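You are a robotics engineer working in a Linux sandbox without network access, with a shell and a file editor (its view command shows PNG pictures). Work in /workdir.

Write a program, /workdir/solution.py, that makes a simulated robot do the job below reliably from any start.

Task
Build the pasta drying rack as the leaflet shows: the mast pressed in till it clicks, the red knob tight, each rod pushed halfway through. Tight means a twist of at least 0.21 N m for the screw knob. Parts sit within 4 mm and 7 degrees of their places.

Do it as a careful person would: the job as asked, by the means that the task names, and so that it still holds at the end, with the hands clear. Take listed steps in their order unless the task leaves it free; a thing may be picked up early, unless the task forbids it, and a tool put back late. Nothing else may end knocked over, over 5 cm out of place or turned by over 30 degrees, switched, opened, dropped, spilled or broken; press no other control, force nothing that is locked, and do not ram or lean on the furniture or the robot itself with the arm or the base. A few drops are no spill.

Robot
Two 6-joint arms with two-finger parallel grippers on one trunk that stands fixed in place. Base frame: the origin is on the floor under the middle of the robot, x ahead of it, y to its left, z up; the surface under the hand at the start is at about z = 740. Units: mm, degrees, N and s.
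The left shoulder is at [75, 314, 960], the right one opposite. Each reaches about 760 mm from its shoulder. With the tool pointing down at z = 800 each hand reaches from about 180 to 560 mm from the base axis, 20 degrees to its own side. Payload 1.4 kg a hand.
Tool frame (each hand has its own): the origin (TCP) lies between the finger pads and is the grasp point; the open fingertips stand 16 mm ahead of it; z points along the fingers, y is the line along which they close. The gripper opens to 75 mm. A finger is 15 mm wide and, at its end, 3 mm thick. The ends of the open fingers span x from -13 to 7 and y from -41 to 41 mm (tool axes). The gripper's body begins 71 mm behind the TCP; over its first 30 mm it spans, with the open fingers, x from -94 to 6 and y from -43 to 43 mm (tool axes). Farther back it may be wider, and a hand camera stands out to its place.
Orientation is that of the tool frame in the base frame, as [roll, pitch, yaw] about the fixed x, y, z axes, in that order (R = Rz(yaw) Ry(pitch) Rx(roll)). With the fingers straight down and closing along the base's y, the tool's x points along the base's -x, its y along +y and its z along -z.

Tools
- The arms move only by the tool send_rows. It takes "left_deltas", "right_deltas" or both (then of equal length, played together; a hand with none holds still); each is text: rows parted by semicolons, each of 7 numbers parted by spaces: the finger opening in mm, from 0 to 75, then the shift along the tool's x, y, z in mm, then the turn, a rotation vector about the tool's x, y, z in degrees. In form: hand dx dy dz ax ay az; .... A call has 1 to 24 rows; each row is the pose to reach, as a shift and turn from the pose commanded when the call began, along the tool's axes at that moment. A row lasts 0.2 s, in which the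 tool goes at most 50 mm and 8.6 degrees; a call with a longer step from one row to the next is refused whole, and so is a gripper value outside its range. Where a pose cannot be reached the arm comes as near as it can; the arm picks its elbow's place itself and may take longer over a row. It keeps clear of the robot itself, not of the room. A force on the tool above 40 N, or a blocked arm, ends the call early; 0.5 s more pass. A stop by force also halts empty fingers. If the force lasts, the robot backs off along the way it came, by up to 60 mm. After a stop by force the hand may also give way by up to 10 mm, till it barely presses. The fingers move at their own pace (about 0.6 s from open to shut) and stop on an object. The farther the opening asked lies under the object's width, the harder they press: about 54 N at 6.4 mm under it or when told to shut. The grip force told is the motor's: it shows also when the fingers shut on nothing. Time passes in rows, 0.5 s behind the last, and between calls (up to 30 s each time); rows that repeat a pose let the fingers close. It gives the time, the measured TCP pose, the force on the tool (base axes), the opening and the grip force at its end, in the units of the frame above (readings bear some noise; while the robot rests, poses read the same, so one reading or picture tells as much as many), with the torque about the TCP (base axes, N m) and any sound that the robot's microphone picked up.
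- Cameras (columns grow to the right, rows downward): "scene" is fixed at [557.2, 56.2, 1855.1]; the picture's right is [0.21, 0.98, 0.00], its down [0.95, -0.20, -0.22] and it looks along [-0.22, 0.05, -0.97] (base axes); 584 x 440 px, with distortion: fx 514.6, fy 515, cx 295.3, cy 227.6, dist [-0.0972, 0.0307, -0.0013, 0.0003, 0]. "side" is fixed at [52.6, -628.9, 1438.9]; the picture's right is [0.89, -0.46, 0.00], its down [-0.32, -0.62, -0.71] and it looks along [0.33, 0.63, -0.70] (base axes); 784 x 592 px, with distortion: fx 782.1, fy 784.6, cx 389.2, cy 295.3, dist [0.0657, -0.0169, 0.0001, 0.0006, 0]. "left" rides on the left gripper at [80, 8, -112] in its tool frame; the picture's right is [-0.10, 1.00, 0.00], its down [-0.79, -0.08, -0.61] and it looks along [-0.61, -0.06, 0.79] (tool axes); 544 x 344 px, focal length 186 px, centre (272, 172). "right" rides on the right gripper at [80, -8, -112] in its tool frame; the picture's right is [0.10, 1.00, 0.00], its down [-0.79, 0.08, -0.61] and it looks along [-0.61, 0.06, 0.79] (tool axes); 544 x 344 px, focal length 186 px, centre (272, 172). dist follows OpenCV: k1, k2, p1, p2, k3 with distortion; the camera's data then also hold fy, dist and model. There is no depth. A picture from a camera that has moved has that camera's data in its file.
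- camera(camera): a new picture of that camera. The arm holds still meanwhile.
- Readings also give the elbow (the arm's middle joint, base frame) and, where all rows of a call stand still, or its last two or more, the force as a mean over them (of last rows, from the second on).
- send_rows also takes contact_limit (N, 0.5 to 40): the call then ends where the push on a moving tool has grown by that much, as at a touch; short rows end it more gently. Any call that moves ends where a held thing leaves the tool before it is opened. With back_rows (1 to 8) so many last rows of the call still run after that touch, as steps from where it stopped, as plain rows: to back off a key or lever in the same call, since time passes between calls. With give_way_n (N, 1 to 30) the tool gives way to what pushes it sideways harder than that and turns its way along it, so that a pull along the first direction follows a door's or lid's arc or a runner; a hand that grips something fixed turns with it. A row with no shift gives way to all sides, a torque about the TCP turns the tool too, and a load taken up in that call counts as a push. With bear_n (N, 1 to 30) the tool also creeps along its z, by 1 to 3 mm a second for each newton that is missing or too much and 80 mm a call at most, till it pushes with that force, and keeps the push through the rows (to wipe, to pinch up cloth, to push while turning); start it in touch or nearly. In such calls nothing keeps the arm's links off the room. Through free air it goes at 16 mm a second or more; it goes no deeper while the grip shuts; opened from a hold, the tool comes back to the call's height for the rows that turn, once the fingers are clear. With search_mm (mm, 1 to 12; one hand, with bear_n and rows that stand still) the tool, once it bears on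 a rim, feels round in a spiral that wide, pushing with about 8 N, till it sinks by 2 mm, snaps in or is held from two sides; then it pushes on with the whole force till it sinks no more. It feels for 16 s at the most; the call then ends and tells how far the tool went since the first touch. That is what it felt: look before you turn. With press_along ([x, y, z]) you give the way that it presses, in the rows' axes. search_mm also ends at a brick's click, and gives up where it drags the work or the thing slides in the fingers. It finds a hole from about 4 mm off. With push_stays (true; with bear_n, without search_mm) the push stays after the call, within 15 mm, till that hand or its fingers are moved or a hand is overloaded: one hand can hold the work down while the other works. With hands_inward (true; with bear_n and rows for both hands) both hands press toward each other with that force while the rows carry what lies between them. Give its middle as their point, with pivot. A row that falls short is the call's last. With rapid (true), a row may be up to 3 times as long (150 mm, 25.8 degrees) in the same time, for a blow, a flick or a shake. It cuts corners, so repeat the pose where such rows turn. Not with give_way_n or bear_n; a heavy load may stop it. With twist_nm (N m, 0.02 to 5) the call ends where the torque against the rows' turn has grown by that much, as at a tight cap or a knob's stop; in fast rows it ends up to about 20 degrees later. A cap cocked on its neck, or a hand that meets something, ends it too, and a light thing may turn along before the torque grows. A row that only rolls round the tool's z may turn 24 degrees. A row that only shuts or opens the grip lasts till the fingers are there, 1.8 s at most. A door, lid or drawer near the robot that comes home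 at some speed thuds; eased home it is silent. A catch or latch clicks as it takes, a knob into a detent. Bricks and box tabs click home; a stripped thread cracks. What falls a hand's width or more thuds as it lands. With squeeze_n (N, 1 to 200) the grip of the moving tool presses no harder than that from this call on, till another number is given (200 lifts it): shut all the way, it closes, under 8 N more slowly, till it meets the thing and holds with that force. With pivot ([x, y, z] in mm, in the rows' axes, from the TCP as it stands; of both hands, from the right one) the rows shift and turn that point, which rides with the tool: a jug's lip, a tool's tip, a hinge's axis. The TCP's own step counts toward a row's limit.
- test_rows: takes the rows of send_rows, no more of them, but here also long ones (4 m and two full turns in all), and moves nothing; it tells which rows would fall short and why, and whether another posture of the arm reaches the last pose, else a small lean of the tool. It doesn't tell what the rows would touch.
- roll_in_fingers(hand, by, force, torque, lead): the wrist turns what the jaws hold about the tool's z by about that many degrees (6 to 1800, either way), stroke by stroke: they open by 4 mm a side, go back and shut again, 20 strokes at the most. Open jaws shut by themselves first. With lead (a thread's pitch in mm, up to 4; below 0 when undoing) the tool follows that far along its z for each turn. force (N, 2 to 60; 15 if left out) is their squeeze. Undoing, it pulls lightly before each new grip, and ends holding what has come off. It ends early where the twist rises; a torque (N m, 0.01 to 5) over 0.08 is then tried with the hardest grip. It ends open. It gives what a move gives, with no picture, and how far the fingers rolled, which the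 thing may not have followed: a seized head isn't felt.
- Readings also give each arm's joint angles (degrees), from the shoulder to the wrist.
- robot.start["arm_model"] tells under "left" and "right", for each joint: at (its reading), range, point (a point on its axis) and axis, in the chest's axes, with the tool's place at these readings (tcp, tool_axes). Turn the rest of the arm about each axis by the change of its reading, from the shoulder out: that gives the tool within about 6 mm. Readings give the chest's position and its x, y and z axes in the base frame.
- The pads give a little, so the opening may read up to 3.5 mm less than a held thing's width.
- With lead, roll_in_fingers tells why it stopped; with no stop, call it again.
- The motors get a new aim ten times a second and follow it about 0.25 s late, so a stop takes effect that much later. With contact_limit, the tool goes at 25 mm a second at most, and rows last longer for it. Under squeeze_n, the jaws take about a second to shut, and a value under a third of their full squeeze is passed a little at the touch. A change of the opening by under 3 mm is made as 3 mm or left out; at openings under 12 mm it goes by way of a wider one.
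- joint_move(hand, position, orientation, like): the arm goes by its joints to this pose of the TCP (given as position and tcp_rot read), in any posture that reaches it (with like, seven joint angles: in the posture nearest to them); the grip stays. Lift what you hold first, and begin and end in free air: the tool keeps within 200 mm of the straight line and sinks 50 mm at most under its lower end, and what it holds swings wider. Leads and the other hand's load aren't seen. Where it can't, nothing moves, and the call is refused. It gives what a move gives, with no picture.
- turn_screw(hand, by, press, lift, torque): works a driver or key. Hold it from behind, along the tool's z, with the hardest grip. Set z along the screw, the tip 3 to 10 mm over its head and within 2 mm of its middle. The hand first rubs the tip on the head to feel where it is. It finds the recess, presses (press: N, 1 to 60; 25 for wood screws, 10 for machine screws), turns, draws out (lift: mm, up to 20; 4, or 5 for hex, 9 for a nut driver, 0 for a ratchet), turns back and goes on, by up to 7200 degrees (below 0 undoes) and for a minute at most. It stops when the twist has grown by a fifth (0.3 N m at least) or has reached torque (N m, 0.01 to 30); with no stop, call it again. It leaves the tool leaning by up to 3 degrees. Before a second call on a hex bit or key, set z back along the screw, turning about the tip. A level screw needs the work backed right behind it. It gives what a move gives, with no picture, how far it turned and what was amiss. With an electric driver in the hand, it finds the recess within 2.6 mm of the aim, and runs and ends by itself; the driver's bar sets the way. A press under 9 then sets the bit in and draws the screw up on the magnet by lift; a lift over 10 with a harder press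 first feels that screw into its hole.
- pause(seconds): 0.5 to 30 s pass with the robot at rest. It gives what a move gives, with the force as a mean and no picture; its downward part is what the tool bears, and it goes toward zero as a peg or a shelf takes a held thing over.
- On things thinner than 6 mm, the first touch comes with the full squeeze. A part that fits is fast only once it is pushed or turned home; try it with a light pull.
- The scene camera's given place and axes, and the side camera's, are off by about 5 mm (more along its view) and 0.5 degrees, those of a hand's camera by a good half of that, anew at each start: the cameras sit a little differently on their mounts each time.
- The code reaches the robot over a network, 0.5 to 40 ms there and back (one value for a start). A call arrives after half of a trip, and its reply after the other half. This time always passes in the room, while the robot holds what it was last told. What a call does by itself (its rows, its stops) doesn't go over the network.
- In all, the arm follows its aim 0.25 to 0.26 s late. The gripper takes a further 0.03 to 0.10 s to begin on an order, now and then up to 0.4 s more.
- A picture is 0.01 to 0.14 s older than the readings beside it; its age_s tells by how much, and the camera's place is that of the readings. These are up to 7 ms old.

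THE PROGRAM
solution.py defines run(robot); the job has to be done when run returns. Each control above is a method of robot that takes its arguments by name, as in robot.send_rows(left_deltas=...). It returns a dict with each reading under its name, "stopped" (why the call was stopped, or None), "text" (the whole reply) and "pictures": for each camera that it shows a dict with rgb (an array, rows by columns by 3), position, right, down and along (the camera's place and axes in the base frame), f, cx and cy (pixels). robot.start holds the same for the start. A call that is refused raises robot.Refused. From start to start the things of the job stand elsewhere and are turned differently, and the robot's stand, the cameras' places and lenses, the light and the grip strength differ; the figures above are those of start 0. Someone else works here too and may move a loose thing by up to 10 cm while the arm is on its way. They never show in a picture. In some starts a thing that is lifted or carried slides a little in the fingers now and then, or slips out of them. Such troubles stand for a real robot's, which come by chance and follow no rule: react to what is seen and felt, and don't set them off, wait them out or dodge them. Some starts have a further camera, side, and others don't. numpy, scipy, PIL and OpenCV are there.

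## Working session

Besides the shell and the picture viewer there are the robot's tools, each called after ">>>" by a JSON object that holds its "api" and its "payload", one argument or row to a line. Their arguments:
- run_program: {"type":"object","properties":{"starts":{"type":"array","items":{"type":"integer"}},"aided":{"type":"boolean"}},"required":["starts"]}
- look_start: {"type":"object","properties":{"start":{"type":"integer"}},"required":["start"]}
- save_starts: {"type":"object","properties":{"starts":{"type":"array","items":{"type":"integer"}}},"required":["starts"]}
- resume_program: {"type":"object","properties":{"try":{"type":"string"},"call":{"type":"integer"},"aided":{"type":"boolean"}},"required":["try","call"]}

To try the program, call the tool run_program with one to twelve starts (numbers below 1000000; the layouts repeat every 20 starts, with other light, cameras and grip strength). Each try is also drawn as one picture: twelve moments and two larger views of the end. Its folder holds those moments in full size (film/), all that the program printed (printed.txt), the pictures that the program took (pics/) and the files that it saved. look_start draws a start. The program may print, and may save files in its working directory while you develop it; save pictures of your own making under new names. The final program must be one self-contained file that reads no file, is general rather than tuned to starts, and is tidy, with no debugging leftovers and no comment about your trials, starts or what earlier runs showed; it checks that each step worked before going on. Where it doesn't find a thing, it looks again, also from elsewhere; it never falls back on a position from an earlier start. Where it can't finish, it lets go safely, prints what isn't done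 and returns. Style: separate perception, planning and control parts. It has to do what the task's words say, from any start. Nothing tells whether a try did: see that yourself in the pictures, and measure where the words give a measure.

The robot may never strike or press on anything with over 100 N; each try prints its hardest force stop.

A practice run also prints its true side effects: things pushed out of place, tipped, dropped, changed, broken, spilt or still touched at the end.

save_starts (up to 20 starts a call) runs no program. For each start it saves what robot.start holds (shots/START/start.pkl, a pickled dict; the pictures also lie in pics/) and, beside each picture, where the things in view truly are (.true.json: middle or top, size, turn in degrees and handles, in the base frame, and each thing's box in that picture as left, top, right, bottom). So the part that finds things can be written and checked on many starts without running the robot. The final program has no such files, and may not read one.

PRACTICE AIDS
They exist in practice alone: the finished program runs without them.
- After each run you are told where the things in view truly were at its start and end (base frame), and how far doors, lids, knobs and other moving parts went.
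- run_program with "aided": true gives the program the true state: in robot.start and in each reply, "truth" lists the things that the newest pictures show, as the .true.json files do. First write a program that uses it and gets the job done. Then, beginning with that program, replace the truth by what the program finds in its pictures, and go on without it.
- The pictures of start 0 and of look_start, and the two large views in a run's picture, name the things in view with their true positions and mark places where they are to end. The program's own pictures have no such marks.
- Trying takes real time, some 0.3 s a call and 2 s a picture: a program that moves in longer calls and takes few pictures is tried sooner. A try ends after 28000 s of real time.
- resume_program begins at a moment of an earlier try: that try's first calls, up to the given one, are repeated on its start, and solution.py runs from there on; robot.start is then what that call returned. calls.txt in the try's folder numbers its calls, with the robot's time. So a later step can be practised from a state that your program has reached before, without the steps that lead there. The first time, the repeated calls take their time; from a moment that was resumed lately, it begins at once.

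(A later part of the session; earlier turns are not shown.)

```bash
cd /workdir; sed -n 1,520p solution.py
```

```text
"""Builds the pasta drying rack with two soft arms, guided by the hand cameras."""
import collections
import contextlib
import copy
import functools
import itertools
import re

import cv2
import numpy as np
from scipy.spatial import ConvexHull
from scipy.spatial.transform import Rotation

cv2.setNumThreads(1)

# =====================================================================================
# Geometry: poses are 4 x 4 matrices, lengths are mm and angles degrees
# =====================================================================================

EX, EY, EZ = np.eye(3)


def unit(v):
    v = np.asarray(v, float)
    return v / (np.linalg.norm(v, axis=-1, keepdims=True) + 1e-12)


def cross(a, b):
    a, b = np.asarray(a), np.asarray(b)
    return np.stack([a[..., 1] * b[..., 2] - a[..., 2] * b[..., 1], a[..., 2] * b[..., 0] - a[..., 0] * b[..., 2],
                     a[..., 0] * b[..., 1] - a[..., 1] * b[..., 0]], -1)


def shift(x=0.0, y=0.0, z=0.0):
    pose = np.eye(4)
    pose[:3, 3] = x, y, z
    return pose


def turn(rotvec):
    """The pose that turns by a rotation vector."""
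    x, y, z = np.radians(rotvec)
    angle = np.sqrt(x * x + y * y + z * z) + 1e-12
    k = np.array([[0, -z, y], [z, 0, -x], [-y, x, 0]]) / angle
    pose = np.eye(4)
    pose[:3, :3] += np.sin(angle) * k + (1 - np.cos(angle)) * k @ k
    return pose


def rot_x(angle):
    return turn((angle, 0, 0))


def rot_y(angle):
    return turn((0, angle, 0))


def rot_z(angle):
    return turn((0, 0, angle))


def frame(origin, x, y, z):
    pose = np.eye(4)
    pose[:3] = np.column_stack([x, y, z, origin])
    return pose


def inverse(pose):
    return np.linalg.inv(pose)


def place(pose, points):
    return np.asarray(points) @ pose[:3, :3].T + pose[:3, 3]


def rotvec_of(pose):
    return Rotation.from_matrix(pose[:3, :3]).as_rotvec(degrees=True)


def difference(a, b):
    """Shift and turn (base axes, about the pose's own origin) that take pose b to pose a."""
    return np.r_[a[:3, 3] - b[:3, 3], rotvec_of(a[:3, :3] @ b[:3, :3].T)]


def nudged(pose, step):
    moved = pose.copy()
    moved[:3, :3] = turn(step[3:])[:3, :3] @ pose[:3, :3]
    moved[:3, 3] += step[:3]
    return moved


def stepped(step):
    """The pose that shifts by step[:3] and turns by step[3:]."""
    return nudged(np.eye(4), step)


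def adjoint(pose):
    """Takes a step in the pose's own axes to a twist (mm, radians) about the base frame's origin."""
    matrix = np.zeros((6, 6))
    matrix[:3, :3], matrix[3:, 3:] = pose[:3, :3], np.radians(pose[:3, :3])
    matrix[:3, 3:] = cross(pose[:3, 3], matrix[3:, 3:].T).T
    return matrix


def blend(a, b, share):
    return nudged(a, difference(b, a) * share)


def heading(vector):
    return np.degrees(np.arctan2(vector[1], vector[0]))


def wrapped(angle, period=360.0):
    return (angle + period / 2) % period - period / 2


def angle_between(a, b):
    return np.degrees(np.arccos(np.clip(unit(a) @ unit(b), -1, 1)))


class Solid:
    """A convex solid, as corner points and as face planes."""

    def __init__(self, corners):
        self.corners = np.asarray(corners, float)
        self.planes = np.unique(np.round(ConvexHull(self.corners).equations, 5), axis=0)
        self.middle = (self.corners.min(0) + self.corners.max(0)) / 2
        self.radius = np.linalg.norm(self.corners - self.middle, axis=1).max()

    def clearance(self, points):
        """About how far points lie outside (below 0: inside)."""
        return (points @ self.planes[:, :3].T + self.planes[:, 3]).max(-1)

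    def entry(self, eye, points, grow=0.0):
        """The share of the way from eye to each point at which the solid begins (inf: never)."""
        height = self.planes[:, :3] @ eye + self.planes[:, 3] - grow
        slope = (points - eye) @ self.planes[:, :3].T
        share = -height / np.where(np.abs(slope) < 1e-9, 1e-9, slope)
        first = np.where(slope <= -1e-9, share, -np.inf).max(1)
        last = np.where(slope > -1e-9, share, np.inf).min(1)
        return np.where((first < last) & (first > 0), first, np.inf)


def box(x, y, z):
    return Solid(list(itertools.product(x, y, z)))


def drum(radius, z, sides=12, x=0.0):
    ring = np.radians(np.arange(sides) * 360 / sides)
    return Solid([(x + radius * np.cos(a), radius * np.sin(a), h) for a in ring for h in z])


class Frame:
    """Something with a pose, which stands in the room or rides on a parent frame."""

    def __init__(self, offset, parent=None):
        self.offset, self.parent, self.slot = offset, parent, None

    @property
    def pose(self):
        return self.offset if self.parent is None else self.parent.pose @ self.offset

    def rides_on(self, other):
        return self.parent is not None and (self.parent is other or self.parent.rides_on(other))

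    def twists(self, count):
        """How the frame moves with each of the estimator's unknowns."""
        twists = np.zeros((6, count)) if self.parent is None else self.parent.twists(count)
        if self.slot is not None:
            twists[:, self.slot] += self.own_twists()
        return twists

    def own_twists(self):
        return adjoint(self.pose)

    def correct(self, step):
        self.offset = self.offset @ stepped(step)


# =====================================================================================
# The parts: each has its origin in the middle of its bottom face and z along its axis
# =====================================================================================

WOOD, BROWN, RED, MARBLE, STEEL, BLACK, MAT = range(7)
TABLE_Z = 740.0


class Shape:
    """Solids, for hiding and for clearance, and edge samples, for fitting to pictures.

    A sample is a point on the core line of a rounded edge, with the line's direction, the rounding's
    radius and the normals of the two faces that meet. The limb of a cylinder has side = 1 or -1.
    """

    def __init__(self, material):
        self.material = material
        self.solids = []
        self._rows = []

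    def _sample(self, point, along, radius, face_a, face_b, side=0, inner=False, material=None):
        self._rows.append([*point, *along, *face_a, *face_b, radius, side, inner,
                           self.material if material is None else material])

    def add_box(self, x, y, z, roundings=(0.5, 0.5, 0.5), top=True, bottom=True):
        self.solids.append(box(x, y, z))
        span = np.array([x, y, z], float)
        for k, rounding in enumerate(roundings):
            i, j = (k + 1) % 3, (k + 2) % 3
            length = span[k, 1] - span[k, 0] - 4
            count = int(np.clip(length / 3, 2, 24))
            for end_i, end_j in itertools.product((0, 1), repeat=2):
                a, b = np.eye(3)[i] * (2 * end_i - 1), np.eye(3)[j] * (2 * end_j - 1)
                if (a[2] + b[2] > 0 and not top) or (a[2] + b[2] < 0 and not bottom):
                    continue
                for n in range(count):
                    point = np.zeros(3)
                    point[[i, j, k]] = span[i, end_i], span[j, end_j], span[k, 0] + 2 + length * (n + 0.5) / count
                    self._sample(point - rounding * (a + b), np.eye(3)[k], rounding, a, b)
        return self

    def add_drum(self, radius, z, rounding=0.6, count=32, top=True, bottom=True, material=None):
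        self.solids.append(drum(radius, z))
        steps = int(np.clip((z[1] - z[0] - 3) / 3, 1, 50))
        for n, side in itertools.product(range(steps), (1, -1)):
            height = z[0] + 1.5 + (z[1] - z[0] - 3) * (n + 0.5) / steps
            self._sample((0, 0, height), EZ, radius, EX, EX, side, material=material)
        for height, up, wanted in ((z[0], -EZ, bottom), (z[1], EZ, top)):
            for a in np.radians(np.arange(count) * 360 / count) if wanted else ():
                out = np.array([np.cos(a), np.sin(a), 0])
                self._sample(out * (radius - rounding) + EZ * height - up * rounding, cross(EZ, out), rounding, out, up,
                             material=material)
        return self

    def add_solid(self, solid):
        self.solids.append(solid)
        return self

    def add_square_hole(self, width, height, up):
        for out, n in itertools.product((EX, EY, -EX, -EY), np.linspace(-0.32, 0.32, 4)):
            along = cross(EZ, out)
            self._sample((out / 2 + along * n) * width + EZ * height, along, 0, up, -out, inner=True)
        return self

    def add_round_hole(self, middle, radius, normal, count=12):
        u = unit(cross(normal, (0.6, 0.0, 0.8)))
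        for a in np.radians(np.arange(count) * 360 / count):
            out = u * np.cos(a) + cross(normal, u) * np.sin(a)
            self._sample(np.asarray(middle) + out * radius, cross(normal, out), 0, normal, -out, inner=True)
        return self

    def done(self):
        rows = np.array(self._rows, float).reshape(-1, 16)
        self.point, self.along, self.face_a, self.face_b = (rows[:, k:k + 3] for k in (0, 3, 6, 9))
        self.radius, self.side = rows[:, 12], rows[:, 13]
        self.inner, self.materials = rows[:, 14] > 0, rows[:, 15].astype(int)
        self.corners = np.vstack([solid.corners for solid in self.solids])
        self.middle = (self.corners.min(0) + self.corners.max(0)) / 2
        self.size = np.ptp(self.corners, axis=0)
        return self


def both(half):
    return -half, half


BLOCK_HEIGHT, SPACER_HEIGHT, COLLAR_HEIGHT, KNOB_HEIGHT, FOOT_HEIGHT = 24.0, 26.0, 9.0, 26.0, 30.0
BLOCK_LENGTH = {"short block": 84.0, "medium block": 112.0, "long block": 140.0}
TENON, SHOULDER, SHAFT_TOP, MAST_LENGTH = 18.5, 168.5, 291.5, 317.0
ROD_LENGTH, ROD_HOLE_INSET = 260.0, 14.0


def block_shape(length):
    shape = Shape(WOOD).add_box(both(length / 2), both(18), (0, BLOCK_HEIGHT))
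    shape.add_square_hole(17.5, BLOCK_HEIGHT, EZ).add_square_hole(17.5, 0, -EZ)
    for end, side in itertools.product((1, -1), repeat=2):
        shape.add_round_hole((end * (length / 2 - ROD_HOLE_INSET), side * 18, BLOCK_HEIGHT / 2), 5.7, side * EY)
    return shape.done()


SHAPES = {name: block_shape(length) for name, length in BLOCK_LENGTH.items()}
SHAPES.update({
    "foot": Shape(MARBLE).add_box(both(70), both(70), (0, FOOT_HEIGHT), (1.5, 1.5, 1.5))
    .add_square_hole(23, FOOT_HEIGHT, EZ).done(),
    "mast": Shape(WOOD).add_box(both(10.2), both(10.2), (0, TENON), (2, 2, 0.5), top=False)
    .add_box(both(14), both(14), (TENON, SHOULDER)).add_box(both(8.2), both(8.2), (SHOULDER, SHAFT_TOP), (2.8, 2.8, 0.5), bottom=False)
    .add_drum(3.4, (SHAFT_TOP, MAST_LENGTH), 1.2, count=8, bottom=False, material=STEEL).done(),
    "spacer": Shape(BROWN).add_box(both(14), both(14), (0, SPACER_HEIGHT))
    .add_square_hole(17.5, SPACER_HEIGHT, EZ).add_square_hole(17.5, 0, -EZ).done(),
    "collar": Shape(BROWN).add_drum(20, (0, COLLAR_HEIGHT), count=40)
    .add_round_hole((0, 0, COLLAR_HEIGHT), 4.4, EZ).add_round_hole((0, 0, 0), 4.4, -EZ).done(),
    "knob": Shape(RED).add_drum(9.8, (0, 7.8), top=False).add_drum(15.8, (7.8, 21), top=False)
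    .add_drum(15.8, (18, KNOB_HEIGHT), 5.8, bottom=False).done(),
    "rod": Shape(WOOD).add_drum(5, (0, ROD_LENGTH), 1.0, count=10).done(),
    "rod rest": Shape(BROWN).add_box(both(108), (72, 88), (0, 12)).add_box(both(108), (-88, -72), (0, 12))
    .add_box(both(8), both(72), (0, 4)).done(),
    "leaflet": Shape(MARBLE).add_box((0, 2), both(212), (0, 300))
    .add_solid(Solid([(x, y, z) for x, z in ((3, 2), (3, 260), (164, 95)) for y in both(210)])).done(),
})
WEIGHTS = {"mast": 1.05, "short block": 0.4, "medium block": 0.55, "long block": 0.7, "spacer": 0.08, "collar": 0.07,
           "knob": 0.2, "rod": 0.13}
ROUND = ("collar", "knob", "rod")
KIT = ["foot", "mast", *BLOCK_LENGTH, "spacer", "spacer", "collar", "knob"] + ["rod"] * 6


class Lie:
    """A way for a part to lie: its pose from the place on the table under its middle."""

    def __init__(self, kind, tipped=(0, 0, 0), period=180.0, lift=0.0, usual=True):
        corners = place(turn(tipped), SHAPES[kind].corners)
        low, high = corners.min(0), corners.max(0)
        self.kind, self.period, self.usual, self.lift, self.size = kind, period, usual, lift, high - low
        self.pose = shift(*-(low + high)[:2] / 2, lift - low[2]) @ turn(tipped)
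        self.heights = TABLE_Z + lift + self.size[2] * np.array([0, 0.5, 1])

    def at(self, x, y, yaw):
        return shift(x, y, TABLE_Z) @ rot_z(yaw) @ self.pose


LIES = [Lie("foot", period=90), Lie("mast", (0, 90, 0), 360), Lie("rod", (0, 90, 0), lift=12),
        Lie("spacer", period=90), Lie("collar", period=0), Lie("knob", period=0),
        *(Lie(kind) for kind in BLOCK_LENGTH), *(Lie(kind, (90, 0, 0), usual=False) for kind in BLOCK_LENGTH),
        Lie("rod", (0, 90, 0), usual=False), Lie("spacer", (0, 90, 0), usual=False),
        Lie("knob", (0, 180, 0), 0, usual=False), Lie("knob", (0, 90, 0), 360, usual=False)]


class Body(Frame):
    """A shape at a pose."""

    def __init__(self, kind, offset, parent=None, shape=None):
        super().__init__(offset, parent)
        self.kind, self.shape = kind, shape or SHAPES[kind]

    @property
    def middle(self):
        return place(self.pose, self.shape.middle)

    def at(self, pose):
        return Body(self.kind, pose, shape=self.shape)


# =====================================================================================
# The arms: kinematics, their errors, and the room that they take up
# =====================================================================================

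SHOULDERS = {"left": shift(60, 300, 960), "right": shift(60, -300, 960)}
JOINT_AXES = (2, 1, 1, 1, 0, 2)
JOINT_PLACES = np.array([(0, 0, 0), (20, 0, 0), (0, 0, 264), (-60, 0, 245), (0, 0, 74), (0, 0, 0)], float)
TOOL_PLACE = np.array([44.0, 0.0, 166.3])
JOINT_RANGES = np.array([(-148, 173), (-88, 118), (2, 175), (-88, 88), (-88, 88), (-118, 118)], float)
JOINT_STIFFNESS = np.radians([80, 80, 80, 10, 10, 10])
JOINT_FRICTION = np.array([0.45, 0.55, 0.55, 0.65, 0.65, 0.6])
LOAD_FRICTION = np.array([0.0, 0.06, 0.04, 0.15, 0.3, 0.0])
MAX_OPENING, STRAIGHT_ELBOW = 75.0, 16.0


def links(angles):
    """The poses of the six links and of the tool, from the shoulder, for any number of postures."""
    radians = np.radians(angles)
    poses = np.tile(np.eye(4), radians.shape[:-1] + (7, 1, 1))
    poses[..., :6, :3, 3], poses[..., 6, :3, 3] = JOINT_PLACES, TOOL_PLACE
    cos, sin = np.cos(radians), np.sin(radians)
    for k, axis in enumerate(JOINT_AXES):
        i, j = (axis + 1) % 3, (axis + 2) % 3
        poses[..., k, i, i] = poses[..., k, j, j] = cos[..., k]
        poses[..., k, j, i], poses[..., k, i, j] = sin[..., k], -sin[..., k]
    for k in range(1, 7):
        poses[..., k, :, :] = poses[..., k - 1, :, :] @ poses[..., k, :, :]
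    return poses


def joint_lines(poses):
    """A point on each joint's axis, and the axis, from the links' poses."""
    return poses[..., :6, :3, 3], np.stack([poses[..., k, :3, axis] for k, axis in enumerate(JOINT_AXES)], -2)


def joint_effects(poses, point):
    """How a point on the tool shifts (mm) and how the tool turns (degrees) for a degree of each joint."""
    points, axes = joint_lines(poses)
    return np.hstack([cross(np.radians(axes), point - points), axes]).T


def posture(tool):
    """The joint angles for tool poses given from the shoulder; nan where they are out of reach."""
    axes = tool[..., :3, :3]
    wrist = tool[..., :3, 3] - axes @ TOOL_PLACE
    swing = np.arctan2(wrist[..., 1], wrist[..., 0])
    cos, sin = np.cos(swing)[..., None], np.sin(swing)[..., None]
    ahead, aside = cos * axes[..., 0, :] + sin * axes[..., 1, :], cos * axes[..., 1, :] - sin * axes[..., 0, :]
    pitch = (np.arctan2(ahead[..., 2], axes[..., 2, 2]) + 1) % (2 * np.pi) - 1
    out = np.hypot(wrist[..., 0], wrist[..., 1]) - JOINT_PLACES[1, 0] - JOINT_PLACES[4, 2] * np.sin(pitch)
    up = wrist[..., 2] - JOINT_PLACES[4, 2] * np.cos(pitch)
    upper, fore = np.linalg.norm(JOINT_PLACES[2:4], axis=1)
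    cosine = (out ** 2 + up ** 2 - upper ** 2 - fore ** 2) / (2 * upper * fore)
    bend = np.arccos(np.where(np.abs(cosine) < 1, cosine, np.nan))
    lean = np.arctan2(out, up) - np.arctan2(fore * np.sin(bend), upper + fore * np.cos(bend))
    elbow = bend - np.arctan2(JOINT_PLACES[3, 0], JOINT_PLACES[3, 2])
    return np.degrees(np.stack([swing, lean, elbow, pitch - lean - elbow, -np.arcsin(np.clip(aside[..., 2], -1, 1)),
                                np.arctan2(aside[..., 0], aside[..., 1])], -1))


def slackness(angles):
    """0 for a firm posture. It grows as the elbow straightens or the wrist folds, where the robot sets its joints less exactly."""
    bend, fold = np.radians(angles[..., 2]) + np.arctan2(*JOINT_PLACES[3, ::2]), np.radians(angles[..., 4])
    return np.clip(0.72 / np.nan_to_num(np.sin(bend) ** 2 * np.abs(np.cos(fold)) + 1e-3, nan=1e-3) - 1, 0, 20)


def weight_torques(angles):
    """About what torque (N m) the arm's own weight puts on each joint."""
    poses = links(angles)
    points, axes = joint_lines(poses)
    torques = np.zeros(np.shape(angles))
    for link, middle, mass in ((1, (0, 0, 132), 1.3), (2, (-30, 0, 122), 1.0), (3, (0, 0, 74), 0.8), (5, (0, 0, 80), 0.7)):
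        arms = (poses[..., link, :3, :] @ (*middle, 1))[..., None, :] - points
        torques[..., :link + 1] += (cross(arms, EZ * -9.81e-3 * mass) * axes).sum(-1)[..., :link + 1]
    return torques


class Hand(Frame):
    """The true tool frame. A joint lies off its motor by a fixed offset, by sag, by play and by a passing rest."""

    USUAL_ERRORS = np.array([(0, 0, 0, 0, 0, 0), (0, 0.03, 0.05, 0.35, 0.5, 0), (0.15, 0, 0, 0.08, 0.12, 0.1), (0,) * 6])
    ERROR_SIGMA = np.array([(1.5, 2, 2, 3, 3, 3), (0.01, 0.1, 0.15, 0.3, 0.4, 0.01), (0.05, 0.01, 0.01, 0.05, 0.07, 0.06),
                            (0.06, 0.09, 0.09, 0.13, 0.12, 0.1)])

    def __init__(self, side):
        super().__init__(np.eye(4), Frame(SHOULDERS[side]))
        self.side, self.errors, self.opening = side, self.USUAL_ERRORS, MAX_OPENING
        self.trail, self.strain, self.barred = np.zeros(6), np.zeros(6), []
        self.set_motors(np.zeros(6))

    def _causes(self, motors):
        torques = weight_torques(motors) + self.strain
        return np.stack([np.ones_like(torques), torques, np.clip(self.trail + 10 * torques, -1, 1), np.ones_like(torques)], -2)

    def set_motors(self, motors):
        self.motors, self.causes = motors, self._causes(motors)
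        self.correct(np.zeros(self.errors.size))

    def correct(self, step):
        self.errors = self.errors + step.reshape(self.errors.shape)
        self.angles = self.motors + (self.errors * self.causes).sum(0)
        self.offset = links(self.angles)[6]

    def jacobian(self, angles, point):
        return joint_effects(self.parent.pose @ links(angles), point)

    def own_twists(self):
        twists = self.jacobian(self.angles, np.zeros(3))
        twists[3:] = np.radians(twists[3:])
        return np.hstack([twists * cause for cause in self.causes])

    def motors_for(self, angles):
        return angles - (self.errors * self._causes(angles - self.errors[0])).sum(-2)

    def angles_for(self, poses):
        return posture(inverse(self.parent.pose) @ poses)

    def pose_at(self, angles):
        return self.parent.pose @ links(angles)[..., 6, :, :]

    def leeway(self, angles):
        """How many degrees the tightest joint has left; far below 0 for what is out of reach."""
        motors = angles - self.errors[0]
        spare = np.minimum(motors - JOINT_RANGES[:, 0], JOINT_RANGES[:, 1] - motors)
        spare[..., 2] = np.minimum(spare[..., 2], (np.minimum(motors, angles)[..., 2] - STRAIGHT_ELBOW) / 1.5)
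        return np.nan_to_num(spare.min(-1), nan=-99.0)


def chain(start, end, count):
    """A row of balls (x, y, z, radius)."""
    return np.linspace(start, end, count)


def finger_balls(side, opening):
    """Balls along the rims of a finger, which is a wedge that flares toward the tool's -x."""
    rims = np.vstack([chain((3.2, 2, 13.2, 2.8), (-5.5, 2, 13.2, 2.8), 3),
                      chain((3, 2.2, 8, 3), (2, 4.5, -16, 5), 5), chain((1, 8, -27, 8), (-3, 15, -54, 15), 3),
                      chain((-10, 2.2, 9, 3), (-32, 4.5, -18, 5), 7), chain((-42, 8, -32, 8), (-62, 15, -54, 13), 3),
                      [(-6, 3, -2, 4), (-14, 5, -18, 7), (-20, 11, -38, 13), (-32, 15, -56, 15),
                       (-78, 8, -58, 10), (-78, 22, -58, 10), (-89, 8, -60, 8), (-89, 22, -60, 8)]])
    return rims * (1, side, 1, 1) + (0, side * opening / 2, 0, 0)


def tool_balls(side, opening):
    """The first FINGER_BALLS of them are the fingers."""
    lens = 8 if side == "left" else -8
    plate = [(x, y, -80, 13) for x in (-83, -63, -44, -24, -4) for y in (-36, -18, 0, 18, 36)]
    racks = [(x, y * (opening / 2 + 20), -72, 14) for x in (-72, -44, -16, -4) for y in (1, -1)]
    return np.vstack([finger_balls(1, opening), finger_balls(-1, opening), plate, racks, [(-82, 0, -106, 19)],
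                      chain((-44, 0, -108, 32), (-44, 0, -178, 33), 4), chain((-5, lens, -121, 8), (70, lens, -121, 8), 6),
                      [(87, lens, -121, 17)]])


FINGER_BALLS = 2 * len(finger_balls(1, 0))
LINK_BALLS = {1: chain((0, 0, 40, 46), (0, 0, 264, 48), 6),
              2: np.vstack([[(-45, 0, 15, 54)], chain((-60, 0, 55, 42), (-60, 0, 245, 45), 6)]),
              3: np.array([(-45, 0, 74, 37), (-70, 0, 74, 37), (-35, 0, 25, 44)], float)}


def arm_balls(hand, angles, opening, load=()):
    """The balls of the tool, then of its load, then of the links: middles for each posture, and radii."""
    poses = hand.parent.pose @ links(angles)
    groups = [(6, np.vstack([tool_balls(hand.side, opening), np.reshape(load, (-1, 4))])), *LINK_BALLS.items()]
    middles = [balls[:, :3] @ np.swapaxes(poses[..., k, :3, :3], -1, -2) + poses[..., k, None, :3, 3] for k, balls in groups]
    return np.concatenate(middles, -2), np.concatenate([balls[:, 3] for _, balls in groups])


@functools.lru_cache(32)
def tool_shape(opening):
    tool = Shape(BLACK).add_solid(box((-94, 6), both(max(45, opening / 2 + 33)), (-92, -66)))
    tool.add_solid(drum(30, (-200, -92), 8, -44)).add_solid(box((-94, -70), both(16), (-118, -92)))
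    tool.add_solid(box((-15, 75), both(13), (-128, -116))).add_solid(box((88, 106), both(20), (-137, -106)))
    outlines = ([(6, 16, 3), (-9, 16, 3), (6, -20, 10), (-38, -20, 10)], [(6, -20, 10), (-38, -20, 10), (7, -40, 20), (-62, -40, 20)],
                [(7, -40, 20), (-62, -40, 20), (7, -54, 31), (-94, -54, 31), (7, -66, 31), (-94, -66, 31)])
    for side, outline in itertools.product((1, -1), outlines):
        tool.add_solid(Solid([(x, side * (opening / 2 + y), z) for x, z, thick in outline for y in (0, thick)]))
    return tool


def arm_bodies(hand, angles=None, opening=None):
```

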